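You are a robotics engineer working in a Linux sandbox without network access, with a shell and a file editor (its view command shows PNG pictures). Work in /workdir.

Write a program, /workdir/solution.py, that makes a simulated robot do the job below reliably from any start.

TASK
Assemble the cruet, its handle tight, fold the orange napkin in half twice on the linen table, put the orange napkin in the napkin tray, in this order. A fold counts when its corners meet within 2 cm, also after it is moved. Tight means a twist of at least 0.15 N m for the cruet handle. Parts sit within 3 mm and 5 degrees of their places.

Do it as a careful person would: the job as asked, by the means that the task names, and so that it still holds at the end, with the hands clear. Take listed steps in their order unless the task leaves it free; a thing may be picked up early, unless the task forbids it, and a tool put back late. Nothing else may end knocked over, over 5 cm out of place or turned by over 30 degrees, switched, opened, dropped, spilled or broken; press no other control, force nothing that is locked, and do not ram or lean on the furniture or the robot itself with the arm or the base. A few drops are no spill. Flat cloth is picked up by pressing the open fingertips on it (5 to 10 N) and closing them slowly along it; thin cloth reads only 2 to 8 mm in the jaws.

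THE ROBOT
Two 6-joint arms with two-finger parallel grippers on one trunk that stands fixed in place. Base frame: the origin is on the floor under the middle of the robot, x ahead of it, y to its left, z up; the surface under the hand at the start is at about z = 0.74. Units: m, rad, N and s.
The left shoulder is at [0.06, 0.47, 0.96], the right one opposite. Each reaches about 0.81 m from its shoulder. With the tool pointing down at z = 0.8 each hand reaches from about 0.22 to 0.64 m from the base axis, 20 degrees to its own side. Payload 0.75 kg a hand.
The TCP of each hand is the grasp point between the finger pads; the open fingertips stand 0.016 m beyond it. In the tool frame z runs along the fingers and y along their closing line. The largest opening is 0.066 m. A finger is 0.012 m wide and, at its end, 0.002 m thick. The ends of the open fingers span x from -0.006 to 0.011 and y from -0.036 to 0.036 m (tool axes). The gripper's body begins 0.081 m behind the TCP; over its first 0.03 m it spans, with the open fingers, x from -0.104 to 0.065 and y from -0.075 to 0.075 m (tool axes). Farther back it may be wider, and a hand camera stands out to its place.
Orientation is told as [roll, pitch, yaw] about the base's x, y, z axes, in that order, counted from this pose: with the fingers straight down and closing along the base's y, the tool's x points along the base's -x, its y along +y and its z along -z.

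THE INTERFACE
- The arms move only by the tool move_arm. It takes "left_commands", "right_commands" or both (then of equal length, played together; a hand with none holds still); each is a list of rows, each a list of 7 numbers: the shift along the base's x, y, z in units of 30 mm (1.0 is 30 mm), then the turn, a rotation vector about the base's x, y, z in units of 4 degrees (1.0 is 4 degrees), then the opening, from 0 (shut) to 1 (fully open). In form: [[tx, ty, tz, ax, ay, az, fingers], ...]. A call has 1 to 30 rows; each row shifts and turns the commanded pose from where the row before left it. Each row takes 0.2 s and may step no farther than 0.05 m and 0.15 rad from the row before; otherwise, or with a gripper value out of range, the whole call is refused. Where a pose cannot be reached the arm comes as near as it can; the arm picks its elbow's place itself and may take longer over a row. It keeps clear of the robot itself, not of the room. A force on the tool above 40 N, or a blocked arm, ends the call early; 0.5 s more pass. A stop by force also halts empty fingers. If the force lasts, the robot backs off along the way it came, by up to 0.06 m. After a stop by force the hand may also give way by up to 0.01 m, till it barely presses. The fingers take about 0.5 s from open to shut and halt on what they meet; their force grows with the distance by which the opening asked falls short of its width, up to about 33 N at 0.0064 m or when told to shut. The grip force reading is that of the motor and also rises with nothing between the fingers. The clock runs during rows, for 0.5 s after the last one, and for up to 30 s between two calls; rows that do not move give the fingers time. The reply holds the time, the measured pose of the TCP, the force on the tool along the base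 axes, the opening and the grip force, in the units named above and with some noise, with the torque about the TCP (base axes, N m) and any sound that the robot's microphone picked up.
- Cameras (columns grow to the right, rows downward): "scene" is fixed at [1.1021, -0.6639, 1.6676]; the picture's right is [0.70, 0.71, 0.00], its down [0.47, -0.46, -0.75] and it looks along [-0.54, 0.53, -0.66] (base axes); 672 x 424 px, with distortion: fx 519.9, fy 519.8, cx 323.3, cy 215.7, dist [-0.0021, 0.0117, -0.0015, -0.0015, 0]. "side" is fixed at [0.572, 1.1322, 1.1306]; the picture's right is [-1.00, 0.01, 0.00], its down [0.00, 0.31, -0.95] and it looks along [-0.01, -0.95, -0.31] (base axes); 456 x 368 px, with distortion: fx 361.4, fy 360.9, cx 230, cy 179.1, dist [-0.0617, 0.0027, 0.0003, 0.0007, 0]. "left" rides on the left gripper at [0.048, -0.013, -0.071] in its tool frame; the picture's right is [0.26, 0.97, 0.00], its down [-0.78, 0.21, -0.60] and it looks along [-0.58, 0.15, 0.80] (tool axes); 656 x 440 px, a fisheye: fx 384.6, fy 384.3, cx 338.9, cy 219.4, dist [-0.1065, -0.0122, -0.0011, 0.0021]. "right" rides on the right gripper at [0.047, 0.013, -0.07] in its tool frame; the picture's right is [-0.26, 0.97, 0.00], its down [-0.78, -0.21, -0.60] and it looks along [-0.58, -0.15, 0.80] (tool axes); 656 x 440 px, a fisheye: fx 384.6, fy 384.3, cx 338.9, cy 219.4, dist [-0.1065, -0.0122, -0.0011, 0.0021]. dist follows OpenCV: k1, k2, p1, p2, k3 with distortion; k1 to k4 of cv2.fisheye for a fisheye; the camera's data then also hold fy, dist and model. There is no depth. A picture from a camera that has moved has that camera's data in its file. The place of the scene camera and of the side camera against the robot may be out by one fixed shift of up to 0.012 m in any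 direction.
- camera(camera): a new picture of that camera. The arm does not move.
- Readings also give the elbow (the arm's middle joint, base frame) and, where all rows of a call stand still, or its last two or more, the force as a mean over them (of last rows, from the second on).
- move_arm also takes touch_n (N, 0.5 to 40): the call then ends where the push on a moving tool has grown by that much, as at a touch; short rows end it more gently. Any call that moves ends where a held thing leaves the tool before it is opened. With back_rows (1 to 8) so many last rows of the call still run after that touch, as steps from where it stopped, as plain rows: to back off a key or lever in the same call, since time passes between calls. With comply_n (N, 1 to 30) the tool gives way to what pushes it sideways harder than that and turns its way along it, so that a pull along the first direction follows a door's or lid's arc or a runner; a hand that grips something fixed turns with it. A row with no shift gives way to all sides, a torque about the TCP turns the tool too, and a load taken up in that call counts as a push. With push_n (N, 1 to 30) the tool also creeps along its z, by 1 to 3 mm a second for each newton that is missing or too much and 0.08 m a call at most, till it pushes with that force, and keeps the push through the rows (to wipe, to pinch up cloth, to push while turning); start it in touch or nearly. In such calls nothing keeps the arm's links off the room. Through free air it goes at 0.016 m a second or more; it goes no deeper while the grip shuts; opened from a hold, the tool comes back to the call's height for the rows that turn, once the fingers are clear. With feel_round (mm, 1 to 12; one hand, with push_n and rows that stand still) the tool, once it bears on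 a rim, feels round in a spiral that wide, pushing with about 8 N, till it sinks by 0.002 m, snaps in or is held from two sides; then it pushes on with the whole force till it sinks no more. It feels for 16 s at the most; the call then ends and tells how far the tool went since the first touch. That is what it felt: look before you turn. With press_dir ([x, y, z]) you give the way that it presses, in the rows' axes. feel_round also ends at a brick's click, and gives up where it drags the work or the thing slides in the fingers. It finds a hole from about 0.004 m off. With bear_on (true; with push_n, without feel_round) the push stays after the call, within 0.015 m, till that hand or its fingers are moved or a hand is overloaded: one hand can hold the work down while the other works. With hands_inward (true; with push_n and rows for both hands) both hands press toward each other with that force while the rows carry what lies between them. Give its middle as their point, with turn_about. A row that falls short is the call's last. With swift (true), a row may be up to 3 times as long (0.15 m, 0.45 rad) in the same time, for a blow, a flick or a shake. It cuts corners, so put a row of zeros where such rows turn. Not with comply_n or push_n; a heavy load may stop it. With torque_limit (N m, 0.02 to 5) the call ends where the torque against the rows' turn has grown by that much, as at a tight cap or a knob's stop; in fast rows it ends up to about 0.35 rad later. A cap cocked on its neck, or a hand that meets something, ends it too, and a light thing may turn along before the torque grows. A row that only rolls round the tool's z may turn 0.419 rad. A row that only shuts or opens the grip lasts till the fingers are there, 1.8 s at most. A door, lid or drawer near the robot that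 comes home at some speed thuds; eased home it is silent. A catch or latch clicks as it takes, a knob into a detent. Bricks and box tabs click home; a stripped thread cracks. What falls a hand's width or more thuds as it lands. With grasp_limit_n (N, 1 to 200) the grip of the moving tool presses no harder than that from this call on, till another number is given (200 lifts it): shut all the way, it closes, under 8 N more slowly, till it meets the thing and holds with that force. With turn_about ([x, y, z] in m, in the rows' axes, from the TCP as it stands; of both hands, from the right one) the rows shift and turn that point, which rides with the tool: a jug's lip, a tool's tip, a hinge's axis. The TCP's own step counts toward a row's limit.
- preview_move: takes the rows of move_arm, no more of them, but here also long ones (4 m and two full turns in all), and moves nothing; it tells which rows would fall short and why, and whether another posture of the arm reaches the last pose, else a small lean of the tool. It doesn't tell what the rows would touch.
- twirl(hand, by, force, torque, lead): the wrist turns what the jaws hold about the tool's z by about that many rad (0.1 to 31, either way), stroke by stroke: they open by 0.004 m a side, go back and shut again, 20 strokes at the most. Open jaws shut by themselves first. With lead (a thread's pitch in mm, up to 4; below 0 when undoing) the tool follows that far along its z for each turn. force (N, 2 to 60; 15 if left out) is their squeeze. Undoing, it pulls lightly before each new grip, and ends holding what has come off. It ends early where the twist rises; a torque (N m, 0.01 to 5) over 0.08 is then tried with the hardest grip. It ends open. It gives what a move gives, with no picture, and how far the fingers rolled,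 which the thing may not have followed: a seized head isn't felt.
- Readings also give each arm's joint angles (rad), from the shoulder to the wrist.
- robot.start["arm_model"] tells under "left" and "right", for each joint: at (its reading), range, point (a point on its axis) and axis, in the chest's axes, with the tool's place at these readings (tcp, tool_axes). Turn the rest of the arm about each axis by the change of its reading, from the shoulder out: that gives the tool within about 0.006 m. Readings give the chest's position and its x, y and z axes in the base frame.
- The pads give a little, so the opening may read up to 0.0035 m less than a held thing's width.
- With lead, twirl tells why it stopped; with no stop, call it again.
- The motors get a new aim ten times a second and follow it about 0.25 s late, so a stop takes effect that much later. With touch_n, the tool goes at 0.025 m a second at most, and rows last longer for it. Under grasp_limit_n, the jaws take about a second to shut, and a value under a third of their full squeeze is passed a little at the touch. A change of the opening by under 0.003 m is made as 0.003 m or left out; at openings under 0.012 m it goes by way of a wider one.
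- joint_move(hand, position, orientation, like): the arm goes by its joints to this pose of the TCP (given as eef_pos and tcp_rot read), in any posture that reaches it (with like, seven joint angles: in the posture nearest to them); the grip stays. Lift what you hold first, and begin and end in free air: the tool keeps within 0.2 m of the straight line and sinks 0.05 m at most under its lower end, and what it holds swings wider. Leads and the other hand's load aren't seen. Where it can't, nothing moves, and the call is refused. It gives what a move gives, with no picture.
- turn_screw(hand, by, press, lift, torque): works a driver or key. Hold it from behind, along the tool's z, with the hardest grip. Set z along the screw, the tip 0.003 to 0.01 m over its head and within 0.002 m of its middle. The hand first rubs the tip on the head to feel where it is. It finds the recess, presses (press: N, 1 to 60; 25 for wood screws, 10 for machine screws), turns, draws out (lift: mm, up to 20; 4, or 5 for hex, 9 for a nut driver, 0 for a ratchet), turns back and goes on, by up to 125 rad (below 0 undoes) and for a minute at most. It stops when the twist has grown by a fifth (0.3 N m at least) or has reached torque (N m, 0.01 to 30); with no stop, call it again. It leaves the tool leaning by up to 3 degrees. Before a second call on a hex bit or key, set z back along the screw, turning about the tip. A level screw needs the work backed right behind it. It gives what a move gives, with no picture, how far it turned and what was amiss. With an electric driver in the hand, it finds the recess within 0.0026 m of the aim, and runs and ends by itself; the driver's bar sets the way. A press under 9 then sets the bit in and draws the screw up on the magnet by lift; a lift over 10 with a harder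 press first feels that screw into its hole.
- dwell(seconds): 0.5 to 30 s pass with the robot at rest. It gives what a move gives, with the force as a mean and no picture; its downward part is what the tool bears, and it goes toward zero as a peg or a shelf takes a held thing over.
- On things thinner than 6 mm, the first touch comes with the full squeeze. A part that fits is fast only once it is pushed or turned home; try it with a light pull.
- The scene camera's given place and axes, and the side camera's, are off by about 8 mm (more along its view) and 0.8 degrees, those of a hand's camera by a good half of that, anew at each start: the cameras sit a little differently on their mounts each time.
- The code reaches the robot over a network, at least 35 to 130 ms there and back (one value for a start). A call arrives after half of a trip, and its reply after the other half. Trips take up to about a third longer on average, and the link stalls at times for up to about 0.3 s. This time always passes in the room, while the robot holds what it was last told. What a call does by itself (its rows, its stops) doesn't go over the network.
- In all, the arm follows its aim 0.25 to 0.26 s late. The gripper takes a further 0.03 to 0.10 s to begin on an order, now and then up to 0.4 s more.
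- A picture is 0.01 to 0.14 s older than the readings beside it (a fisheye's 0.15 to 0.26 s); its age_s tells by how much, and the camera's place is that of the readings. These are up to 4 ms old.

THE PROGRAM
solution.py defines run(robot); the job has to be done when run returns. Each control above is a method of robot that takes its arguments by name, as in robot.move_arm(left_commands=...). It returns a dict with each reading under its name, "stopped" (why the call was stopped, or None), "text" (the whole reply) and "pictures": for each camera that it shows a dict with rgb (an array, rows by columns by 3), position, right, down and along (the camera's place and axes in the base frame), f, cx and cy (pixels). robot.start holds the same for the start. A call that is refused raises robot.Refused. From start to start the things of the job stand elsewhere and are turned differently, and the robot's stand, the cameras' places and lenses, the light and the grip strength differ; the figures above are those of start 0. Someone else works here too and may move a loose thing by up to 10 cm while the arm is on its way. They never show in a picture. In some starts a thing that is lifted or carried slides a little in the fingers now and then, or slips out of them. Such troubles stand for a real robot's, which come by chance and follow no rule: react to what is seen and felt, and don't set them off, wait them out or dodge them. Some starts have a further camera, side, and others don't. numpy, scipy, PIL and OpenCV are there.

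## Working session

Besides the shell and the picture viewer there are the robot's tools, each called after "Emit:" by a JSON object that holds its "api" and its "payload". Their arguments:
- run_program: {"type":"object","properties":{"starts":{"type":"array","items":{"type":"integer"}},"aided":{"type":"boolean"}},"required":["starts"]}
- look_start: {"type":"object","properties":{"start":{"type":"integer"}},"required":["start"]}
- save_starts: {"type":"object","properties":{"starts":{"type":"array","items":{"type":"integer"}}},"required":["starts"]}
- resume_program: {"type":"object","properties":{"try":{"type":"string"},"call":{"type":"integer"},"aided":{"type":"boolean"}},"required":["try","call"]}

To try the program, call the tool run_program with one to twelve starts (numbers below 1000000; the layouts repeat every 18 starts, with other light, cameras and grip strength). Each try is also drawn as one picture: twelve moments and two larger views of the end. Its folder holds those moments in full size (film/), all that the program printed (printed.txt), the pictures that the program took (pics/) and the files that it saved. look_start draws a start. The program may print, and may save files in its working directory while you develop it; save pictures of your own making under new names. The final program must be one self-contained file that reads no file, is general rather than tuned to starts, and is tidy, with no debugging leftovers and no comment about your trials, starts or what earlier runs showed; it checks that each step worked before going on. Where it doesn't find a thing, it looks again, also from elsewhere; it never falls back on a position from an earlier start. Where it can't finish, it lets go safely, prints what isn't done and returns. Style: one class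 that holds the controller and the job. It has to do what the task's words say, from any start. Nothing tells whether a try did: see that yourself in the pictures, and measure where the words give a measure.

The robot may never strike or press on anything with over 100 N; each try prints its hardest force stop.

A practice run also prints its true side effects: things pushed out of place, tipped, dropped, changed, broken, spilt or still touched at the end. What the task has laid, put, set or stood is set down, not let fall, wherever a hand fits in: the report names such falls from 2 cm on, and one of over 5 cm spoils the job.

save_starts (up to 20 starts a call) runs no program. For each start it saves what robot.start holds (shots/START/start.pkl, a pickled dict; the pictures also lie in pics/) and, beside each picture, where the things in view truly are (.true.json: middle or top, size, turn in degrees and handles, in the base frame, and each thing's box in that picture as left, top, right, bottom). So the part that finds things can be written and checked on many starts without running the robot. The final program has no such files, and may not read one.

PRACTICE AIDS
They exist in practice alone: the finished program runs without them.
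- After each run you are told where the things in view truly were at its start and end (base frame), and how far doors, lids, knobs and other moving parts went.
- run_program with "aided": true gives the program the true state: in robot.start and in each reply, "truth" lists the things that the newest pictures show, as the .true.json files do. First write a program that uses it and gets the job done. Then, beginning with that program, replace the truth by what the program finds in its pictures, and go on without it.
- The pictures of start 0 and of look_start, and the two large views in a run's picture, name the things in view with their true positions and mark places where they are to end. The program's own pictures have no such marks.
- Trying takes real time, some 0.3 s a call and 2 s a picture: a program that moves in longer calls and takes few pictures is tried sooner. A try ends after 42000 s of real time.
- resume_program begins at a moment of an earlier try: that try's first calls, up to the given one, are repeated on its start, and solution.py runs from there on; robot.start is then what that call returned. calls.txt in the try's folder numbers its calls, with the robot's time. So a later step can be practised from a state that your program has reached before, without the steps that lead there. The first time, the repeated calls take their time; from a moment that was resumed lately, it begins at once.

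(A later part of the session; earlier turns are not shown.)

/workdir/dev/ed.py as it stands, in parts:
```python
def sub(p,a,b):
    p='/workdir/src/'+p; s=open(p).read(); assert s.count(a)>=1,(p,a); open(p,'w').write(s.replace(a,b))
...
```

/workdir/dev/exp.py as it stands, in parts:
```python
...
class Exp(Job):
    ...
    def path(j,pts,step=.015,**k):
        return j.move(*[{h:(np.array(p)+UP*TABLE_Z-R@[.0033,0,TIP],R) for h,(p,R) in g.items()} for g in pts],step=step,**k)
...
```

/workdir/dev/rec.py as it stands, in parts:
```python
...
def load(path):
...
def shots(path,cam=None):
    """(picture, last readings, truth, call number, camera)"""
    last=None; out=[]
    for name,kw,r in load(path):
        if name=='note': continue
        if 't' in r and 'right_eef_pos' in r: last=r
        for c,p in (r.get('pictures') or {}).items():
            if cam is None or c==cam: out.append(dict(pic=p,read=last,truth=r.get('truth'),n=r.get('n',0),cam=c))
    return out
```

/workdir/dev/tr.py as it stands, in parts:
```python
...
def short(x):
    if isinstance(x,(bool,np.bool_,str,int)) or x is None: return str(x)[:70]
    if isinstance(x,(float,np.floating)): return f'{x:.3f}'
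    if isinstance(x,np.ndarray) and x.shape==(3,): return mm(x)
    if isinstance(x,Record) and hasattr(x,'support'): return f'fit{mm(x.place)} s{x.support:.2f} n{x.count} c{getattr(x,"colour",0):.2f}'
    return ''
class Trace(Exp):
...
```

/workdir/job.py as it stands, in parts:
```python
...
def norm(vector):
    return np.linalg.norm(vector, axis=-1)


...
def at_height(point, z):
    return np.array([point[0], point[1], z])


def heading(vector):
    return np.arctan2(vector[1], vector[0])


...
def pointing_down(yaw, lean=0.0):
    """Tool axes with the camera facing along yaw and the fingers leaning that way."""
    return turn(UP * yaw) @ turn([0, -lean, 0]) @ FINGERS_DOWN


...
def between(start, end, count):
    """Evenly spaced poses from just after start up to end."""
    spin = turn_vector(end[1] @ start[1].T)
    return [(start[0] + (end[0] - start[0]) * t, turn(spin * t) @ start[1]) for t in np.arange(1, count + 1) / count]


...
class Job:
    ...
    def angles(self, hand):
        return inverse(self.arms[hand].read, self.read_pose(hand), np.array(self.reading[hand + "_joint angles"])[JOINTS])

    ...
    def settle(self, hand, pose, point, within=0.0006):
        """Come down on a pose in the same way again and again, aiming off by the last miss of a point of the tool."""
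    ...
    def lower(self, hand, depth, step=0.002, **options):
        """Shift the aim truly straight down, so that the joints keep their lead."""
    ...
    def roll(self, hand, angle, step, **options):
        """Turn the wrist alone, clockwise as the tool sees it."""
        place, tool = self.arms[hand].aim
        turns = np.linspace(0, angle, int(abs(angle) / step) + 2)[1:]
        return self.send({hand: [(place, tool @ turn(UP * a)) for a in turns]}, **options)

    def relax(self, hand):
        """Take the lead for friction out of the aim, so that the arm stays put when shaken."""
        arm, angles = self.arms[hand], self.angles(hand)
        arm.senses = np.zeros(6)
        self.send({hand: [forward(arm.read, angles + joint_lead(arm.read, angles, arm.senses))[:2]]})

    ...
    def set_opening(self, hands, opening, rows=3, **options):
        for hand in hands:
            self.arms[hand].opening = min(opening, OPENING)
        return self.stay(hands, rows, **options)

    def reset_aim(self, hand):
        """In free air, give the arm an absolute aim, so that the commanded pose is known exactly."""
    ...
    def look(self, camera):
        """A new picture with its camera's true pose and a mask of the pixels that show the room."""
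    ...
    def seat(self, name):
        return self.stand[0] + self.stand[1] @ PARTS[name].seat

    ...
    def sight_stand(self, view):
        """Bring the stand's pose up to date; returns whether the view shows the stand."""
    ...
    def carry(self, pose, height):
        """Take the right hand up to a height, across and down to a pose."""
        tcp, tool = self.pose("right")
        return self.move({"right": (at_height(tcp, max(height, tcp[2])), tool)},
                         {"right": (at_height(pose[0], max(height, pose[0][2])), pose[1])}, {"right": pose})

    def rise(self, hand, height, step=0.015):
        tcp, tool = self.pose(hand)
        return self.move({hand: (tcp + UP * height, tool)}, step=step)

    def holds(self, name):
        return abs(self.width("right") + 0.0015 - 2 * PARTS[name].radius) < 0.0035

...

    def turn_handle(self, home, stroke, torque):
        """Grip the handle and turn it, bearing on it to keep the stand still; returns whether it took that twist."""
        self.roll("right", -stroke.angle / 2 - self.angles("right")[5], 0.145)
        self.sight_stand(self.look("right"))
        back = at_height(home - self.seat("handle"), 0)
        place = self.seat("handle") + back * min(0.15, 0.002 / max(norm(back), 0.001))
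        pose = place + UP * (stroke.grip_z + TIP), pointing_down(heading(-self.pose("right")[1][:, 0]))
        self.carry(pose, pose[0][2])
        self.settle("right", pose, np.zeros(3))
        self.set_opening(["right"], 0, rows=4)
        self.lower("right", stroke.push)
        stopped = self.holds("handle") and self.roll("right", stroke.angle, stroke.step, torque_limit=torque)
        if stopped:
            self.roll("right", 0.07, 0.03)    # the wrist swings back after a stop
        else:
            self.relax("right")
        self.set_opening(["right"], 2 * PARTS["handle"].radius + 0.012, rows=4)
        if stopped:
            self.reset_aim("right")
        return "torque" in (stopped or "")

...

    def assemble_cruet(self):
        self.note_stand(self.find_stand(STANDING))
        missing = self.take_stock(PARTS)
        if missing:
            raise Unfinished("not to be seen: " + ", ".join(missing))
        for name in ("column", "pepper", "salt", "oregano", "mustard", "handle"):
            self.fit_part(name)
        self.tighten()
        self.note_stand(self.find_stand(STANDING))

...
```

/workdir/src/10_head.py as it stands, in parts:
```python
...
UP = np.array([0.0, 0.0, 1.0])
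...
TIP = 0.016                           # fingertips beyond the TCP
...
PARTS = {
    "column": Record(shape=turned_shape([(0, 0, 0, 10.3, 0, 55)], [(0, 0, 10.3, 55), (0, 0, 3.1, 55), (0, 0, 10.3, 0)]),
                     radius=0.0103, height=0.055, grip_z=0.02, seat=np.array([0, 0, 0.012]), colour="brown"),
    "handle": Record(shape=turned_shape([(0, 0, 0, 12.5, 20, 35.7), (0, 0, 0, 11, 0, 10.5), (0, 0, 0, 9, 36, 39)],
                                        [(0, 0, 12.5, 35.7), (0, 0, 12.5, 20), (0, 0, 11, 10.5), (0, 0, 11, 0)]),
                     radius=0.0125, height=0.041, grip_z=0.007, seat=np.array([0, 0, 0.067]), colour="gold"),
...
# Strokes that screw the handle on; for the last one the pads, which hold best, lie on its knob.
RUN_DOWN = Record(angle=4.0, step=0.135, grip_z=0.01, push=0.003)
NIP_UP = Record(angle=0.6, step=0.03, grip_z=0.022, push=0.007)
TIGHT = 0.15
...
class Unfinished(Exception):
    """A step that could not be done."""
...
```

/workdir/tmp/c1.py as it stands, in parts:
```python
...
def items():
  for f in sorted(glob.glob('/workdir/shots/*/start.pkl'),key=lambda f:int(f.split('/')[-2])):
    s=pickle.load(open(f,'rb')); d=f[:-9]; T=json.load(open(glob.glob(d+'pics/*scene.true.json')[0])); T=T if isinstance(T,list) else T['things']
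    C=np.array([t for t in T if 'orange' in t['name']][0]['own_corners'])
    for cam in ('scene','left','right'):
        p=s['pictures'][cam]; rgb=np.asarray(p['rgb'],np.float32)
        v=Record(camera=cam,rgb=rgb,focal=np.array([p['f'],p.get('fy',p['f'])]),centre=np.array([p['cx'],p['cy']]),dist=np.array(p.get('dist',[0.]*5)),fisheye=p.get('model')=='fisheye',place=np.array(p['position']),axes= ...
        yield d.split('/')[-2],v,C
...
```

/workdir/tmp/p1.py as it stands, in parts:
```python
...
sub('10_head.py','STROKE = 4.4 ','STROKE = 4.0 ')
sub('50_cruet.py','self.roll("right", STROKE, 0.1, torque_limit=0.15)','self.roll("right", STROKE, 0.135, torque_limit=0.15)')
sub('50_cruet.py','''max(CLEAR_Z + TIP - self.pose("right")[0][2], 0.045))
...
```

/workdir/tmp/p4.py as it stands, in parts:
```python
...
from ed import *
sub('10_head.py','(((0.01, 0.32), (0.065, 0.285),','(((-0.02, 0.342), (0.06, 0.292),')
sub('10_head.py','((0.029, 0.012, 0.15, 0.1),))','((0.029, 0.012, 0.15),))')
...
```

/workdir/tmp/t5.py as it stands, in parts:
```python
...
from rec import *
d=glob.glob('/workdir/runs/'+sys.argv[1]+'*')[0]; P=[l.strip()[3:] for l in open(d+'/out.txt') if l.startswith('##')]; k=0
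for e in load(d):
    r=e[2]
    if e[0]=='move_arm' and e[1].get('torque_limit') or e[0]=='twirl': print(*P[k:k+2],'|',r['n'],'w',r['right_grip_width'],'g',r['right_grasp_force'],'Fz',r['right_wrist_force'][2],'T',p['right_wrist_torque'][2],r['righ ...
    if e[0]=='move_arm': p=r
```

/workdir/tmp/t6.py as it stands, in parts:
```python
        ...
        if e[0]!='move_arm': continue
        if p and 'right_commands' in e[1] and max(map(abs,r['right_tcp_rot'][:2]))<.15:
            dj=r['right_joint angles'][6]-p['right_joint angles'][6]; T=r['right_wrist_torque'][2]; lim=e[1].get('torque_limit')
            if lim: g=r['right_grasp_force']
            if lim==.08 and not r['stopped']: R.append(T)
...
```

```bash
cd /workdir && cat > tmp/t7.py <<'E'
import sys,glob; sys.path[:0]=['/workdir/dev']
from rec import *
for d in sorted(x for r in sys.argv[1:] for x in glob.glob(f'/workdir/runs/{r}*')):
    o=[]; last=None; need=False
    for e in load(d):
        r=e[2]
        if e[0]=='camera':
            T={x['name']:x for x in r['truth']}
            if 'cruet handle' in T and 'cruet stand' in T:
                last='%d'%((T['cruet handle']['yaw']-T['cruet stand']['yaw'])%360)
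                if need: o.append(last); need=False
        if e[0]=='move_arm' and e[1].get('torque_limit'):
            if not o: o.append(last)
            need=True; o.append('S' if r['stopped'] else '-')
    print(d[-11:],*o,'| end',last)
print(T.get('cruet handle'))
E
python3 tmp/t7.py 154_start26 178 186 2>/dev/null
```

```text
154_start26 34 - 166 - 298 - 70 - 201 S 35 S 34 S 33 S 33 S 32 S | end 32
178_start20 45 - 176 - 307 - 78 - 209 S 42 S 39 | end 39
178_start22 45 - 177 - 309 - 80 - 211 S 39 S 39 | end 39
178_start26 | end 0
178_start27 44 - 176 - 306 - 76 - 206 S 43 S 40 | end 40
178_start28 35 - 167 - 300 - 72 - 204 S 36 S 34 | end 34
178_start30 44 - 176 - 307 - 78 - 210 S 40 S 40 | end 40
186_start31 35 - 166 - 298 - 70 - 201 S 40 S 35 | end 35
186_start32 41 - 172 - 304 - 76 - 207 S 41 S 38 | end 38
186_start33 31 - 162 - 293 - 64 - 195 - 32 S 32 - 31 - 30 - | end 30
186_start35 45 - 176 - 307 - 78 - 208 S 48 S 43 | end 43
186_start36 36 - 167 - 298 - 70 - 202 S 34 S 33 | end 33
186_start37 30 - 162 - 293 - 65 - 197 S 27 S 25 | end 25
186_start38 35 - 166 - 297 - 68 - 198 S 29 S 28 | end 28
186_start39 32 - 163 - 294 - 64 - 196 S 32 S 29 | end 29
{'name': 'cruet handle', 'centre': [0.49, -0.328, 0.831], 'size': [0.026, 0.026, 0.041], 'yaw': -62.0, 'tilt': 0, 'foot_top_z': [0.811, 0.852]}
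```

```bash
cd /workdir && python3 - <<'E'
import sys; sys.path[:0]=['dev']
from ed import *
between('50_cruet.py','    def turn_handle','    def assemble_cruet','''    def turn_handle(self, home, stroke):
        """Grip the handle and turn it, bearing on it to keep the stand still.

        Returns whether the stroke's torque was reached and, roughly, the twist on the handle at the stroke's end."""
        self.roll("right", -stroke.angle / 2 - self.angles("right")[5], 0.145)
        friction = abs(self.reading["right_wrist_torque"][2])
        self.sight_stand(self.look("right"))
        back = at_height(home - self.seat("handle"), 0)
        place = self.seat("handle") + back * min(0.15, 0.002 / max(norm(back), 0.001))
        pose = place + UP * (stroke.grip_z + TIP), pointing_down(heading(-self.pose("right")[1][:, 0]))
        self.carry(pose, pose[0][2])
        self.settle("right", pose, np.zeros(3))
        self.set_opening(["right"], 0, rows=4)
        self.lower("right", stroke.push)
        stopped = self.holds("handle") and self.roll("right", stroke.angle, stroke.step, torque_limit=stroke.torque)
        felt = Record(reached="torque" in (stopped or ""), twist=self.reading["right_wrist_torque"][2] - friction)
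        if stopped:
            self.roll("right", 0.07, 0.03)    # the wrist swings back after a stop
        else:
            self.relax("right")
        self.set_opening(["right"], 2 * PARTS["handle"].radius + 0.012, rows=4)
        if stopped:
            self.reset_aim("right")
        return felt

    def screw_down(self, home):
        """Returns whether the handle takes well over the twist asked or, if the fingers slip before, at least that."""
        if not any(self.turn_handle(home, RUN_DOWN).reached for _ in range(8)):
            return False
        twists = []
        for _ in range(4):
            felt = self.turn_handle(home, NIP_UP)
            if felt.reached:
                return True
            twists.append(felt.twist)
        return np.mean(twists) > TIGHT

    def tighten(self):
        home = self.seat("handle")
        tight = any(self.screw_down(home) for _ in range(3))
        self.rise("right", 0.05)
        if not tight:
            raise Unfinished("the handle does not get tight")

''')
sub('10_head.py','grip_z=0.01, push=0.003)','grip_z=0.01, push=0.003, torque=0.06)')
sub('10_head.py','grip_z=0.022, push=0.007)','grip_z=0.022, push=0.007, torque=0.22)')
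E
sed -i "s/^    return ''$/    if isinstance(x,Record) and hasattr(x,'twist'): return f'{\"S\" if x.reached else \"-\"} {x.twist:.2f}'\n    if isinstance(x,Record) and hasattr(x,'torque'): return str(x.torque)\n    return ''/" dev/tr.py
./build.sh; grep -c "def assemble_cruet" job.py
cat src/40_see.py; sed -n '/^def outline/,$p' src/20_geom.py | grep -n "^def "
```

```text
1
    # ---- Seeing the cruet ----

    def solids(self, *but):
        """The tubes that make up everything known on the cruet tray, in the base frame."""
        things = [(PARTS[name].shape, place, UPRIGHT) for name, place in self.places.items() if name not in but]
        if self.stand and "stand" not in but:
            things.append((STAND, *self.stand))
        return [(*(place + axes @ [x, y, 0])[:2], inner, outer + 0.001, z0 + place[2], z1 + place[2])
                for shape, place, axes in things for x, y, inner, outer, z0, z1 in shape.solids]

    def fit_stand(self, view, pose, spread):
        """Fit the stand, with the parts that sit on it, to a picture."""
        shape = Record(**vars(STAND))
        for name in sorted(self.seated):
            x, y, z = PARTS[name].seat
            shape.solids = np.r_[shape.solids, PARTS[name].shape.solids + (x, y, 0, 0, z, z)]
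            shape.circles = np.r_[shape.circles, PARTS[name].shape.circles[:1] + (x, y, 0, z)]
        return fit_shape(view, shape, pose, spread, 0.004, self.solids("stand", *self.seated))

    def search_stand(self, view, near, spread):
        """Search a picture for the stand's four rings, or the caps of the pots in them, and fit the stand to it."""
        grid = level_grid(at_height(near, TRAY_Z), 0.24, 0.001)
        scores = []
        for name in POTS:
            part = PARTS[name]
            radius, z = part.shape.circles[0, 2:] + (0, part.seat[2]) if name in self.seated else (part.radius + 0.002, RING_Z)
            scores.append(cv2.dilate(circle_score(view, grid + z * UP, radius, 0.0015), np.ones((5, 5))))
        guesses = []
        for yaw in np.radians(np.arange(0, 360, 5)):
            spots = [np.round(turn(UP * yaw) @ PARTS[name].seat / 0.001).astype(int)[:2] for name in POTS]
            total = sum(np.roll(score, -spot, (0, 1)) for score, spot in zip(scores, spots))
            total = cv2.blur(total, (3, 3))
            best = np.unravel_index(total.argmax(), total.shape)
            guesses.append((total[best], yaw, grid[best]))
        guesses = [g for i, g in enumerate(guesses) if g[0] >= max(guesses[i - 1][0], guesses[(i + 1) % 72][0])]
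        fits = [self.fit_stand(view, (place, turn(UP * yaw)), spread)
                for _, yaw, place in sorted(guesses, key=lambda g: -g[0])[:4]]
        return max(fits, key=lambda fit: fit.support)

    def colour_share(self, view, name, fit, others):
        """How much of a fitted part shows the colours that it should."""
        part = PARTS[name]
        _, _, radius, z = part.shape.circles[0]
        patches = [(part.colour, 0.65 * radius, z + 0.003 * (name == "handle"))]
        if name in POTS:
            patches = [("chrome", 0.7 * radius, z + 0.002), (part.colour, 0.93 * part.radius, 0.048)]
        shares = []
        for colour, r, z in patches:
            a = np.linspace(0, 2 * np.pi, 40, endpoint=False)
            local = np.c_[r * np.cos(a), r * np.sin(a), z + 0 * a]
            if name in POTS:
                local = local[unhidden(local, (view.place - fit.place) @ fit.axes, part.shape.solids)]
            points = fit.place + local @ fit.axes.T
            pixels = project(view, points)
            seen = (sample(view.free, pixels) > 0.99) & unhidden(points, view.place, others)
            shares.append(coloured(sample(view.rgb, pixels), colour)[seen].mean() if seen.sum() > 3 else 0.0)
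        return min(shares)

    def search_part(self, view, name, near, half):
        """The best match for an upright part whose foot lies within half of near."""
        part, others = PARTS[name], self.solids(name)
        grid = level_grid(near, half + 0.025, 0.001)
        score = sum(weight * circle_score(view, grid + UP * z, radius, 0.0008)
                    for weight, (_, _, radius, z) in zip((1, 0.5), part.shape.circles[[0, 2]]))
        score[np.abs(grid - near)[..., :2].max(2) > half] = 0
        for x, y, inner, outer, _, z1 in others:
            if inner == 0 and outer > 0.005 and z1 > near[2] + 0.008:
                score[norm(grid[..., :2] - (x, y)) < outer + part.radius - 0.008] = 0
        fits, tracked = [], half < 0.03
        for peak in peaks(score, 4 if tracked else 14):
            fit = fit_shape(view, part.shape, (grid[peak], UPRIGHT), STANDING, 0.0025, others)
            colour = np.clip(self.colour_share(view, name, fit, others) / 0.6, 0.75 * tracked, 1.0)
            fit.merit = fit.support * colour * min(1.0, fit.count / 100)
            fits.append(fit)
        return max(fits, key=lambda fit: fit.merit, default=NO_MATCH)

    def seat(self, name):
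        return self.stand[0] + self.stand[1] @ PARTS[name].seat

    def note_stand(self, fit):
        self.stand = fit.place, turn(UP * heading(fit.axes[:, 0]))
        self.places.update({name: self.seat(name) for name in self.seated})

    def sight_stand(self, view):
        """Bring the stand's pose up to date; returns whether the view shows the stand."""
        fit = self.fit_stand(view, self.stand, STANDING)
        if fit.support < 0.55:
            fit = self.search_stand(view, self.stand[0], STANDING)
        if fit.support < 0.55 or fit.count < 120:
            return False
        self.note_stand(fit)
        return True

    def best_match(self, view, name):
        """The best match for an upright part: where it was, else round the stand or, once handled, on it."""
        centre, best = self.stand[0], NO_MATCH
        searches = [(self.places[name], 0.02)] if name in self.places else []
        searches.append((centre - 0.001 * UP, 0.3))
        if name in self.handled:
            searches += [(self.seat(name), 0.01)] + [(centre + UP * z, STAND_RADIUS) for z in (0.012, RING_Z)]
        for near, half in searches:
            if best.merit < SURE:
                best = max(best, self.search_part(view, name, near, half), key=lambda fit: fit.merit)
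        return best

    def sight_part(self, view, name):
        """Bring an upright part's place up to date; returns whether the view shows the part."""
        fit = self.best_match(view, name)
        if fit.merit > LIKELY:
            self.places[name] = fit.place
        return fit.merit > LIKELY

    def sight_held(self, view, name):
        """Bring the held part's pose up to date, as it may have slid; returns whether the view shows it."""
        tcp, tool = self.pose("right")
        riding = Record(**{**vars(view), "place": (view.place - tcp) @ tool, "axes": tool.T @ view.axes})
        shape, (place, axes) = PARTS[name].shape, self.held
        fit = fit_shape(riding, shape, self.held, GRIPPED, 0.003)
        slid = [(0, z, 0) for z in np.arange(-0.004, 0.025, 0.002)]
        swung = [(x, z, pitch) for x in (-0.005, 0, 0.005) for z in (-0.005, 0, 0.005, 0.01) for pitch in (-0.2, 0, 0.2)]
        for enough, changes in ((0.8, slid), (0.6, swung)):
            for x, z, pitch in changes if fit.support < enough else ():
                guess = turn([0, pitch, 0]) @ (place + [x, 0, z]), turn([0, pitch, 0]) @ axes
                fit = max(fit, fit_shape(riding, shape, guess, GRIPPED, 0.002), key=lambda fit: fit.support)
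        if fit.support > 0.45:
            self.held = fit.place, fit.axes
        self.places[name] = self.held_pose()[0]
        return fit.support > 0.45

1:def outline(shape, eye):
19:def edge_normals(view, points, tangents):
25:def find_edges(image, pixels, normals, reach, weights=None):
43:def fit_shape(view, shape, pose, spread, slack, others=(), prior=None):
81:def circle_score(view, grid, radius, width):
96:def peaks(score, count):
103:def hsv(rgb):
110:def coloured(rgb, colour):
121:def parting_hue(view):
129:def cloth_votes(view, grid):
141:def largest_patch(mask):
152:def cloth_corner(view, near, inward, radius):
181:def cloth_slopes(view, grid):
188:def fit_edges(views, frame, path, radius, swing):
207:def inward_ways(corners, index):
211:def cloth_outline(views, facing):
224:def nearest_quarter(yaw, facing):
229:def square_rim(views, near):
```

```bash
cd /workdir && cat > tmp/sl.py <<'E'
import sys,glob,os; sys.path[:0]=['/workdir/dev']
from rec import *
import numpy as np,re
for d in sorted(x for r in sys.argv[1:] for x in glob.glob(f'/workdir/runs/{r}*')):
    try: T=open(d+'/out.txt').read()
    except: continue
    if 'insert' not in T: continue
    print(d.split('/')[-1].replace('start',''),end=' ')
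    if not re.search(r'insert \w+ -> False|left the|slipped|no longer',T): continue
    p=None; ev=0
    for e in load(d):
        r=e[2]
        if e[0]=='camera':
            if ev:
                t=[x for x in r.get('truth') or [] if name in x['name'] and 'centre' in x]
                if t: print('->',t[0]['centre'],'tilt',t[0].get('tilt')); ev=0
            continue
        if p and e[0]=='move_arm' and 'right_commands' in e[1] and e[1]['right_commands'][-1][6]==0 and p['right_grip_width']>.017 and p['right_grasp_force']>10 and r['right_grip_width']<.012:
            w=p['right_grip_width']; name=min(dict(column=.02,handle=.023,mustard=.047,oregano=.036,pepper=.041,salt=.031).items(),key=lambda x:abs(x[1]-w))[0]
            print('\n  ',r['n'],name,p['right_eef_pos'],r['right_eef_pos'],len(e[1]['right_commands']),(r['stopped'] or '')[11:17],end=' '); ev=1
        p=r
E
python3 tmp/sl.py 02 03 14 15 178 186
```

```text
021_1 022_3 022_4 022_5 022_6 022_7 022_8 022_9 023_10 023_11 023_12 023_13 023_14 023_15 023_16 
   119 mustard [0.352, -0.4171, 0.779] [0.3633, -0.4143, 0.879] 11 row 5  -> [0.347, -0.415, 0.775] tilt 0
023_17 023_5 023_8 023_9 142_19 142_21 142_23 142_27 142_30 
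   112 mustard [0.3511, -0.4177, 0.7809] [0.3876, -0.3976, 0.8796] 11 row 6  -> [0.345, -0.403, 0.775] tilt 0
142_34 143_18 143_20 
   105 oregano [0.4312, -0.4486, 0.7829] [0.4297, -0.445, 0.8827] 13 row 5  -> [0.431, -0.447, 0.775] tilt 0
143_22 143_27 143_29 143_30 154_20 154_22 
   77 salt [0.355, -0.2769, 0.7809] [0.4177, -0.3079, 0.8785] 16 row 8  -> [0.465, -0.139, 0.756] tilt 90
154_24 154_25 154_26 
   80 salt [0.3538, -0.2806, 0.7807] [0.3527, -0.2795, 0.8723] 17 row 5  -> [0.354, -0.273, 0.775] tilt 0
154_28 178_20 
   118 oregano [0.433, -0.4508, 0.7803] [0.4328, -0.4505, 0.8727] 14 row 5  -> [0.435, -0.45, 0.775] tilt 0
178_22 178_26 
   96 oregano [0.4314, -0.4511, 0.7829] [0.452, -0.2946, 0.8826] 14 row 14 -> [0.468, -0.284, 0.786] tilt 62
178_27 178_28 178_30 
   59 pepper [0.3557, -0.3415, 0.7807] [0.354, -0.3435, 0.8751] 14 row 4  -> [0.352, -0.345, 0.775] tilt 0

   92 salt [0.3547, -0.271, 0.7795] [0.3645, -0.2781, 0.8787] 15 row 5  -> [0.352, -0.269, 0.775] tilt 0

   104 salt [0.3523, -0.2686, 0.7813] [0.3906, -0.2909, 0.8791] 16 row 7  -> [0.353, -0.271, 0.775] tilt 0
186_31 186_32 186_33 186_35 186_36 186_37 186_38 186_39 
```

```bash
cd /workdir && sed -n '/^def level_grid/,/^def parting_hue/p' src/20_geom.py | grep -v '^$'; sed -n '/^def between/,/^def /p' src/20_geom.py; grep -n "def survey" -A22 src/45_survey.py; cat dev/vw.py; rm -f tmp/m.png; python3 - <<'E'
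import sys; sys.path[:0]=['/workdir/dev']
from rec import *
for d,n in (('154_start22',77),('178_start26',96)): print([s['n'] for s in shots('/workdir/runs/'+d) if s['n']>n][:14])
E
```

```text
def level_grid(centre, half, step):
    """Points of a level square, rows along x and columns along y."""
    ticks = np.arange(-half, half + step / 2, step)
    return np.stack(np.meshgrid(ticks, ticks, [0.0], indexing="ij"), -1)[:, :, 0] + centre
def unhidden(points, eye, solids):
    """Which points an eye above them sees past upright tubes."""
    slope = (eye - points)[:, :2] / np.maximum((eye - points)[:, 2:], 1e-4)
    seen = np.ones(len(points), bool)
    for x, y, inner, outer, z0, z1 in solids:
        low, high = np.maximum(z0 - points[:, 2], 0), z1 - points[:, 2]
        entry = points[:, :2] + slope * low[:, None] - (x, y)
        run = slope * (high - low)[:, None]
        nearest = norm(entry + run * np.clip(-(entry * run).sum(1) / (norm(run) ** 2 + 1e-14), 0, 1)[:, None])
        farthest = np.maximum(norm(entry), norm(entry + run))
        seen &= ~((high > low + 1e-4) & (nearest < outer - 1e-4) & (farthest > inner + 1e-4))
    return seen
def outline(shape, eye):
    """Points, tangents and rim flags of the edges that a shape shows to an eye, all in the shape's frame."""
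    rows = []
    for index, (x, y, r, z) in enumerate(shape.circles):
        a = np.linspace(0, 2 * np.pi, int(np.clip(r * 3500, 24, 100)), endpoint=False)
        rows.append(np.c_[x + r * np.cos(a), y + r * np.sin(a), z + 0 * a,
                          -np.sin(a), np.cos(a), 0 * a, 0 * a + (index < shape.rims)])
    for x, y, _, r, z0, z1 in shape.solids:
        toward = eye[:2] - (x, y)
        for side in (-1, 1):
            a = np.arctan2(toward[1], toward[0]) + side * np.arccos(min(1.0, r / (norm(toward) + 1e-9)))
            heights = np.arange(z0 + 0.002, z1 - 0.001, 0.002) if norm(toward) > 1.3 * r else []
            rows += [[(x + r * np.cos(a), y + r * np.sin(a), z, 0, 0, 1, 0)] for z in heights]
    rows = np.vstack(rows)
    rows = rows[unhidden(rows[:, :3], eye, shape.solids)]
    return rows[:, :3], rows[:, 3:6], rows[:, 6] > 0
def edge_normals(view, points, tangents):
    pixels = project(view, points)
    along = unit(project(view, points + 1e-4 * unit(tangents)) - pixels)
    return pixels, np.stack([-along[..., 1], along[..., 0]], -1)
def find_edges(image, pixels, normals, reach, weights=None):
    """Offset along each normal to the best edge within reach, and its strength.
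    Where a row of weights isn't zero, only a fall of that mix of colours counts as an edge."""
    steps = np.arange(-reach - 1, reach + 1.01, 0.5)
    profile = sample(image, pixels[:, None] + normals[:, None] * steps[:, None])
    change = profile[:, 2:] - profile[:, :-2]
    strength = norm(change)
    if weights is not None:
        fall = np.maximum(-(change * weights[:, None]).sum(2), 0)
        strength = np.where(weights.any(1)[:, None], fall, strength)
    before, here, after = strength[:, :-2], strength[:, 1:-1], strength[:, 2:]
    merit = (here >= after) * (here > before) * np.sqrt(here) * np.exp(-0.5 * (steps[2:-2] / (0.8 * reach)) ** 2)
    best = np.arange(len(pixels)), merit.argmax(1)
    fine = 0.25 * (before[best] - after[best]) / (before[best] - 2 * here[best] + after[best] - 1e-6)
    return steps[2:-2][best[1]] + np.clip(fine, -0.5, 0.5), here[best] * (merit[best] > 0)
def fit_shape(view, shape, pose, spread, slack, others=(), prior=None):
    """Lay a shape's edges on the picture's, which lie within slack (m) of them.
    spread: how far its place (3) and turn (3) may be from the prior."""
    place, axes = pose
    prior = prior or pose
    stiffness = np.diag(1 / np.square(spread))
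    support, count = 0.0, 0
    scale = view.focal[0] / norm(place + axes @ shape.circles[0, [0, 1, 3]] - view.place)
    grain = max(1.0, 0.0004 * scale)
    for reach in np.round(np.geomspace(max(4.0, slack * scale / grain), 2.0, 5)):
        local, tangents, rim = outline(shape, (view.place - place) @ axes)
        points = place + local @ axes.T
        pixels, normals = edge_normals(view, points, tangents @ axes.T)
        seen = (sample(view.free, pixels) > 0.99) & unhidden(points, view.place, others)
        count = seen.sum()
        if count < 15:
            return Record(place=place, axes=axes, support=0.0, count=count)
        local, pixels, normals = local[seen], pixels[seen], normals[seen]
        offsets, strength = find_edges(view.image, pixels, normals * grain, reach, rim[seen, None] * BRASS)
        targets, normals = pixels + normals * grain * offsets[:, None], normals / grain
        trust = np.clip((strength - 4) / 8, 0, 1) * np.where(rim[seen], max(1.0, reach / 2), 1.0)
        for _ in range(3):
            arms = local @ axes.T
            pixels = project(view, place + arms)
            miss = ((pixels - targets) * normals).sum(1)
            slope = np.stack([((project(view, place + arms + 1e-5 * e) - pixels) * normals).sum(1) / 1e-5
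                              for e in np.eye(3)], 1)
            slope = np.c_[slope, np.cross(arms, slope)]
            weight = trust / (1 + (4 * miss / reach) ** 2) / (0.5 * reach) ** 2
            drift = np.r_[place - prior[0], turn_vector(axes @ prior[1].T)]
            step = -np.linalg.solve(slope.T @ (slope * weight[:, None]) + stiffness,
                                    slope.T @ (weight * miss) + stiffness @ drift)
            place, axes = place + step[:3], turn(step[3:]) @ axes
        support = float(np.mean((np.abs(miss) < 1.2) * np.minimum(trust, 1)))
    return Record(place=place, axes=axes, support=support, count=count)
def circle_score(view, grid, radius, width):
    """How well a circle about each point of a level grid lies on edges of the picture."""
    step = grid[1, 0, 0] - grid[0, 0, 0]
    pixels = project(view, grid)
    flat = cv2.GaussianBlur(sample(view.image, pixels), (0, 0), 0.7)
    gx, gy = np.gradient(flat, axis=(0, 1))
    field = ((gx + 1j * gy) ** 2).sum(2)
    field *= cv2.erode(sample(view.free, pixels), np.ones((3, 3))) / (np.abs(field) + 60)
    spots = level_grid(np.zeros(3), step * np.ceil((radius + 3 * width) / step), step) @ [1, 1j, 0]
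    band = np.exp(-0.5 * ((np.abs(spots) - radius) / width) ** 2)
    kernel = band / band.sum() * np.exp(2j * np.angle(spots))
    return sum(cv2.filter2D(np.ascontiguousarray(part(field)), -1, np.ascontiguousarray(part(kernel)),
                            borderType=cv2.BORDER_CONSTANT) for part in (np.real, np.imag))
def peaks(score, count):
    """Indices of the highest local maxima of a map."""
    rows, columns = np.nonzero((score >= cv2.dilate(score, np.ones((7, 7)))) & (score > 0))
    order = np.argsort(-score[rows, columns])[:count]
    return list(zip(rows[order], columns[order]))
def hsv(rgb):
    """Hue (degrees, with the reds around 0), saturation and value of pixels."""
    converted = cv2.cvtColor(rgb.reshape(1, -1, 3).astype(np.float32) / 255, cv2.COLOR_RGB2HSV).reshape(rgb.shape)
    hue, saturation, value = np.moveaxis(converted, -1, 0)
    return (hue + 60) % 360 - 60, saturation, value
def coloured(rgb, colour):
    """Which pixels are of the named colour."""
    hue, saturation, value = hsv(rgb)
    return {"gold": (hue > 25) & (hue < 65) & (saturation > 0.35),
            "green": (hue > 70) & (hue < 180) & (saturation > 0.25),
            "brown": (hue > -25) & (hue < 36) & (saturation > 0.15) & (value < 0.85),
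            "black": value < 0.4,
            "chrome": saturation * value < 0.25,
            "white": (saturation < 0.35) & (value > 0.35)}[colour]
def parting_hue(view):
def between(start, end, count):
    """Evenly spaced poses from just after start up to end."""
    spin = turn_vector(end[1] @ start[1].T)
    return [(start[0] + (end[0] - start[0]) * t, turn(spin * t) @ start[1]) for t in np.arange(1, count + 1) / count]


def project(view, points):
27:    def survey(self):
28-        """Look at the stand and the napkin from several sides, to learn where the hands and cameras truly are."""
29-        for hand in HANDS:
30-            self.reset_aim(hand)
31-        uncalibrated = set(HANDS)
32-        for _ in range(3):
33-            self.sightings, self.marks = [], {}
34-            stand, corners = self.find_stand(ROUGH).place, (cloth_outline([self.look("scene")], 0.0) or self.find_napkin(SPREAD)).corners
35-            near, left, right = (corners[0] + corners[1]) / 2, (corners[0] + corners[3]) / 2, corners[1:3].mean(0)
36-            self.sight_marks("scene", stand, corners)
37-            for stations in (((near, 0.23, 0.0, 0.02), (stand, 0.14, 0.0, 0.05)),
38-                             ((corners[0], 0.12, -0.8, 0.05), (stand, 0.14, -1.2, 0.05)),
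39-                             ((left, 0.23, -1.57, 0.04), (stand, 0.14, 1.2, 0.05)),
40-                             ((corners[3], 0.12, -0.8, 0.08), (right, 0.23, 1.57, 0.04)),
41-                             ((left, 0.2, 0.0, 0.17), (corners[1], 0.16, 0.8, 0.05)),
42-                             ((corners[0], 0.25, -0.8, 0.02), (stand, 0.22, 0.2, 0.15))):
43-                self.move({hand: viewpoint(*station) for hand, station in zip(HANDS, stations)}, step=0.04)
44-                uncalibrated = {hand for hand in sorted(uncalibrated) if self.calibrate_camera(hand) < 0.85}
45-                for hand in HANDS:
46-                    self.sight_marks(hand, stand, corners)
47-            if self.calibrate_arms() > 0.9 and all(name in self.marks for name in POTS):
48-                return
49-        raise Unfinished("the cameras' views do not agree")
"""views of a recorded run"""
from off import *
import glob,pickle
def job_of(state):
    j=Job.__new__(Job); d=pickle.load(open(glob.glob('/workdir/runs/'+state+'.pkl')[0],'rb')); vars(j).update(d); j.robot=Fake(None); return j
def views_of(j,run,calls):
    S={s['n']:s for s in shots(glob.glob('/workdir/runs/'+run+'*')[0])}; out=[]
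    for c in calls:
        feed(j,S[c]); v=j.look(S[c]['cam']); v.poses={h:j.pose(h) for h in HANDS}; v.w={h:j.width(h) for h in HANDS}; v.truth=S[c]['truth']; out.append(v)
    return out
def draw(v,lines,k=1):
    im=cv2.resize(v.rgb[...,::-1].astype(np.uint8),None,fx=k,fy=k,interpolation=cv2.INTER_CUBIC); im=(255*(im/255)**.7).astype(np.uint8)
    for P,c in lines: cv2.polylines(im,[np.round(project(v,np.array(P))*k).astype(np.int32)],False,c,1,cv2.LINE_AA)
    return im
[78, 83, 85, 87, 89, 91, 93, 95, 97, 99, 101, 103, 105, 107]
[97, 102, 104, 106, 108, 110, 112, 114, 116, 118, 120, 122, 124, 126]
```

```bash
cd /workdir; ls; wc -l src/*.py; cat src/50_cruet.py
```

```text
__pycache__
build.sh
dev
job.py
mont.py
pics
rep.sh
runs
shots
solution.py
src
start0
tmp
  153 src/10_head.py
  404 src/20_geom.py
  279 src/30_control.py
  129 src/40_see.py
   50 src/45_survey.py
  225 src/50_cruet.py
   43 src/60_napkin_see.py
  346 src/70_napkin.py
   29 src/80_run.py
 1658 total
    # ---- Assembling the cruet ----

    def carry(self, pose, height):
        """Take the right hand up to a height, across and down to a pose."""
        tcp, tool = self.pose("right")
        return self.move({"right": (at_height(tcp, max(height, tcp[2])), tool)},
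                         {"right": (at_height(pose[0], max(height, pose[0][2])), pose[1])}, {"right": pose})

    def rise(self, hand, height, step=0.015):
        tcp, tool = self.pose(hand)
        return self.move({hand: (tcp + UP * height, tool)}, step=step)

    def holds(self, name):
        return abs(self.width("right") + 0.0015 - 2 * PARTS[name].radius) < 0.0035

    def held_pose(self):
        tcp, tool = self.pose("right")
        return tcp + tool @ self.held[0], tool @ self.held[1]

    def clear_yaw(self, name, foot):
        """The yaw at which open fingers round a part keep farthest from all else."""
        tall = [solid for solid in self.solids(name) if solid[5] > foot[2] + PARTS[name].grip_z - 0.004]

        def room(yaw):
            spots = foot + np.outer([-0.05, -0.036, 0.036, 0.05], bearing(yaw + np.pi / 2))
            gaps = [norm(spots[:, :2] - (x, y)).min() - outer for x, y, _, outer, _, _ in tall]
            return min(gaps + [0.022]) - 0.002 * abs(yaw - 0.3)

        return max(np.radians(np.arange(-75, 110, 5)), key=room)

    def take_stock(self, wanted):
        """Look over the cruet tray from one side after another for the wanted parts; returns those not seen."""
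        fits = {name: NO_MATCH for name in PARTS if name not in self.seated}
        former = {name: self.places.pop(name) for name in fits if name in self.places}
        for yaw, back in ((0.0, 0.12), (0.0, 0.21), (-1.4, 0.1), (1.4, 0.13), (0.0, 0.0), (0.8, -0.03), (-0.9, -0.03)):
            self.carry(viewpoint(self.stand[0], 0.27, yaw, back), CLEAR_Z + 0.06)
            view = self.look("right")
            self.sight_stand(view)
            for name in [name for name in fits if name not in self.places]:
                fits[name] = max(fits[name], self.best_match(view, name), key=lambda fit: fit.merit)
                if fits[name].merit >= SURE:
                    self.places[name] = fits[name].place
            if all(name in self.places for name in wanted):
                break
        self.places = {**former, **self.places, **{name: fit.place for name, fit in fits.items() if fit.merit > LIKELY}}
        return [name for name in wanted if fits[name].merit <= LIKELY]

    def hover_over(self, name):
        """Bring the open fingers over a part, following it if it was moved; returns whether they are over it."""
        part = PARTS[name]
        self.arms["right"].opening = min(OPENING, 2 * part.radius + 0.022)
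        for _ in range(4):
            foot = self.places[name]
            height = max(CLEAR_Z, foot[2] + part.height + 0.013) + TIP
            self.carry((at_height(foot, height), pointing_down(self.clear_yaw(name, foot))), height + 0.01)
            if not self.sight_part(self.look("right"), name):
                self.take_stock([name])
            elif norm(self.places[name] - foot) < 0.006:
                return True
        return False

    def pick(self, name):
        """Grip a standing part; returns whether it is in the fingers."""
        if not self.hover_over(name):
            return False
        foot, axes = self.places[name], pointing_down(heading(-self.pose("right")[1][:, 0]))
        if self.move({"right": (foot + UP * (PARTS[name].grip_z + TIP), axes)}, step=0.006, touch_n=12):
            return False
        leaning = name in self.handled and norm(foot - self.seat(name)) < PARTS[name].radius + 0.01
        if not (self.sight_part(self.look("right"), name) and norm(self.places[name] - foot) < 0.005):
            if not leaning:
                return False
            self.places[name] = foot
        tcp, tool = self.pose("right")
        self.held = (self.places[name] - tcp) @ tool * [1, 0, 1], turn([0, np.arctan2(*tool[2, [0, 2]]), 0])
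        self.set_opening(["right"], 0, rows=4)
        self.handled.add(name)
        return self.holds(name)

    def holding_at(self, name, foot):
        """The tool pose that holds the part upright with its foot at a place."""
        axes = pointing_down(self.clear_yaw(name, at_height(foot, min(foot[2], self.seat(name)[2]))))
        axes = turn(np.cross(axes @ self.held[1][:, 2], UP)) @ axes
        return foot - axes @ self.held[0], axes

    def wiggle(self, hand, radius):
        """Lead the fingertips round in a small spiral by the wrist, whose joints stick least."""
        arm = self.arms[hand]
        aim = inverse(arm.read, arm.aim, self.angles(hand)) - arm.senses * FRICTION * [0, 0, 0, 1, 1, 0]
        spiral = [(radius * t / 0.27 + 0.003) * np.array([0, 0, 0, np.cos(14 * t), np.sin(14 * t), 0])
                  for t in np.linspace(0.2, 1, 16)]
        self.send({hand: [forward(arm.read, aim + offset)[:2] for offset in spiral + [0, 0]]})

    def sink_to(self, z):
        """Lower the held part's foot to a height, wiggling it if it catches; returns whether it got there."""
        self.lower("right", self.held_pose()[0][2] - z)
        if self.held_pose()[0][2] > z + 0.002:
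            self.wiggle("right", 0.0025)
        return self.held_pose()[0][2] < z + 0.002

    def is_down(self, name, level):
        """Whether the held part has reached a level, and not merely slid or swung in the fingers."""
        axis = self.held[1][:, 2]
        self.sight_held(self.look("right"), name)
        return self.held_pose()[0][2] < level + 0.004 and norm(self.held[1][:, 2] - axis) < 0.1

    def insert(self, name):
        """Carry the held part to the stand and lower it into its seat; returns whether it is down."""
        mouth = RING_Z if name in POTS else ROD_Z
        bottom = THREAD_Z if name == "handle" else PARTS[name].seat[2]
        height = CLEAR_Z + 0.008
        for _ in range(10):
            seat = self.seat(name)
            pose = self.holding_at(name, at_height(seat, height))
            self.carry(pose, pose[0][2])
            view = self.look("right")
            if not self.holds(name) or not self.sight_held(view, name):
                return False
            if not self.sight_stand(view):
                self.rise("right", 0.08)
                self.places.pop(name)
                self.note_stand(self.find_stand(STANDING))
            level = self.stand[0][2] + mouth
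            if norm(self.seat(name) - seat) > 0.006:
                height = CLEAR_Z + 0.008
            elif height > level + 0.014:
                height = level + 0.011
            else:
                self.settle("right", self.holding_at(name, at_height(self.seat(name), level + 0.004)), self.held[0])
                if self.holds(name) and self.sink_to(level - 0.007):
                    level = self.stand[0][2] + bottom
                    self.lower("right", self.held_pose()[0][2] - level + 0.002, step=0.004, touch_n=14)
                    if self.is_down(name, level):
                        return True
        return False

    def put_back(self, name, foot):
        """Stand the held part where it was taken from."""
        self.carry(self.holding_at(name, foot + 0.015 * UP), CLEAR_Z + self.held[0][2])
        self.lower("right", 0.02, touch_n=6)

    def release(self, name):
        if self.holds(name):
            self.places[name] = self.held_pose()[0]
        self.relax("right")
        self.set_opening(["right"], 2 * PARTS[name].radius + 0.014, rows=4)
        self.rise("right", max(CLEAR_Z + TIP - self.pose("right")[0][2], 0.045))
        self.reset_aim("right")

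    def sits(self, name):
        """Look whether a part stands upright in its seat."""
        view = self.look("right")
        if not (self.sight_stand(view) and self.sight_part(view, name)) and self.take_stock([name]):
            raise Unfinished(f"the {name} is not to be seen standing")
        return norm((self.places[name] - self.seat(name)) * [1, 1, 0.4]) < 0.0028

    def fit_part(self, name):
        for _ in range(6):
            lifted = self.pick(name)
            origin = self.places[name]
            try:
                lifted = lifted and not self.insert(name)
            finally:
                if lifted and self.holds(name):
                    self.put_back(name, origin)
                self.release(name)
            if self.sits(name):
                self.seated.add(name)
                return
        raise Unfinished(f"the {name} is not in its place on the stand")

    def turn_handle(self, home, stroke):
        """Grip the handle and turn it, bearing on it to keep the stand still.

        Returns whether the stroke's torque was reached and, roughly, the twist on the handle at the stroke's end."""
        self.roll("right", -stroke.angle / 2 - self.angles("right")[5], 0.145)
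        friction = abs(self.reading["right_wrist_torque"][2])
        self.sight_stand(self.look("right"))
        back = at_height(home - self.seat("handle"), 0)
        place = self.seat("handle") + back * min(0.15, 0.002 / max(norm(back), 0.001))
        pose = place + UP * (stroke.grip_z + TIP), pointing_down(heading(-self.pose("right")[1][:, 0]))
        self.carry(pose, pose[0][2])
        self.settle("right", pose, np.zeros(3))
        self.set_opening(["right"], 0, rows=4)
        self.lower("right", stroke.push)
        stopped = self.holds("handle") and self.roll("right", stroke.angle, stroke.step, torque_limit=stroke.torque)
        felt = Record(reached="torque" in (stopped or ""), twist=self.reading["right_wrist_torque"][2] - friction)
        if stopped:
            self.roll("right", 0.07, 0.03)    # the wrist swings back after a stop
        else:
            self.relax("right")
        self.set_opening(["right"], 2 * PARTS["handle"].radius + 0.012, rows=4)
        if stopped:
            self.reset_aim("right")
        return felt

    def screw_down(self, home):
        """Returns whether the handle takes well over the twist asked or, if the fingers slip before, at least that."""
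        if not any(self.turn_handle(home, RUN_DOWN).reached for _ in range(8)):
            return False
        twists = []
        for _ in range(4):
            felt = self.turn_handle(home, NIP_UP)
            if felt.reached:
                return True
            twists.append(felt.twist)
        return np.mean(twists) > TIGHT

    def tighten(self):
        home = self.seat("handle")
        tight = any(self.screw_down(home) for _ in range(3))
        self.rise("right", 0.05)
        if not tight:
            raise Unfinished("the handle does not get tight")

    def assemble_cruet(self):
        self.note_stand(self.find_stand(STANDING))
        missing = self.take_stock(PARTS)
        if missing:
            raise Unfinished("not to be seen: " + ", ".join(missing))
        for name in ("column", "pepper", "salt", "oregano", "mustard", "handle"):
            self.fit_part(name)
        self.tighten()
        self.note_stand(self.find_stand(STANDING))
```

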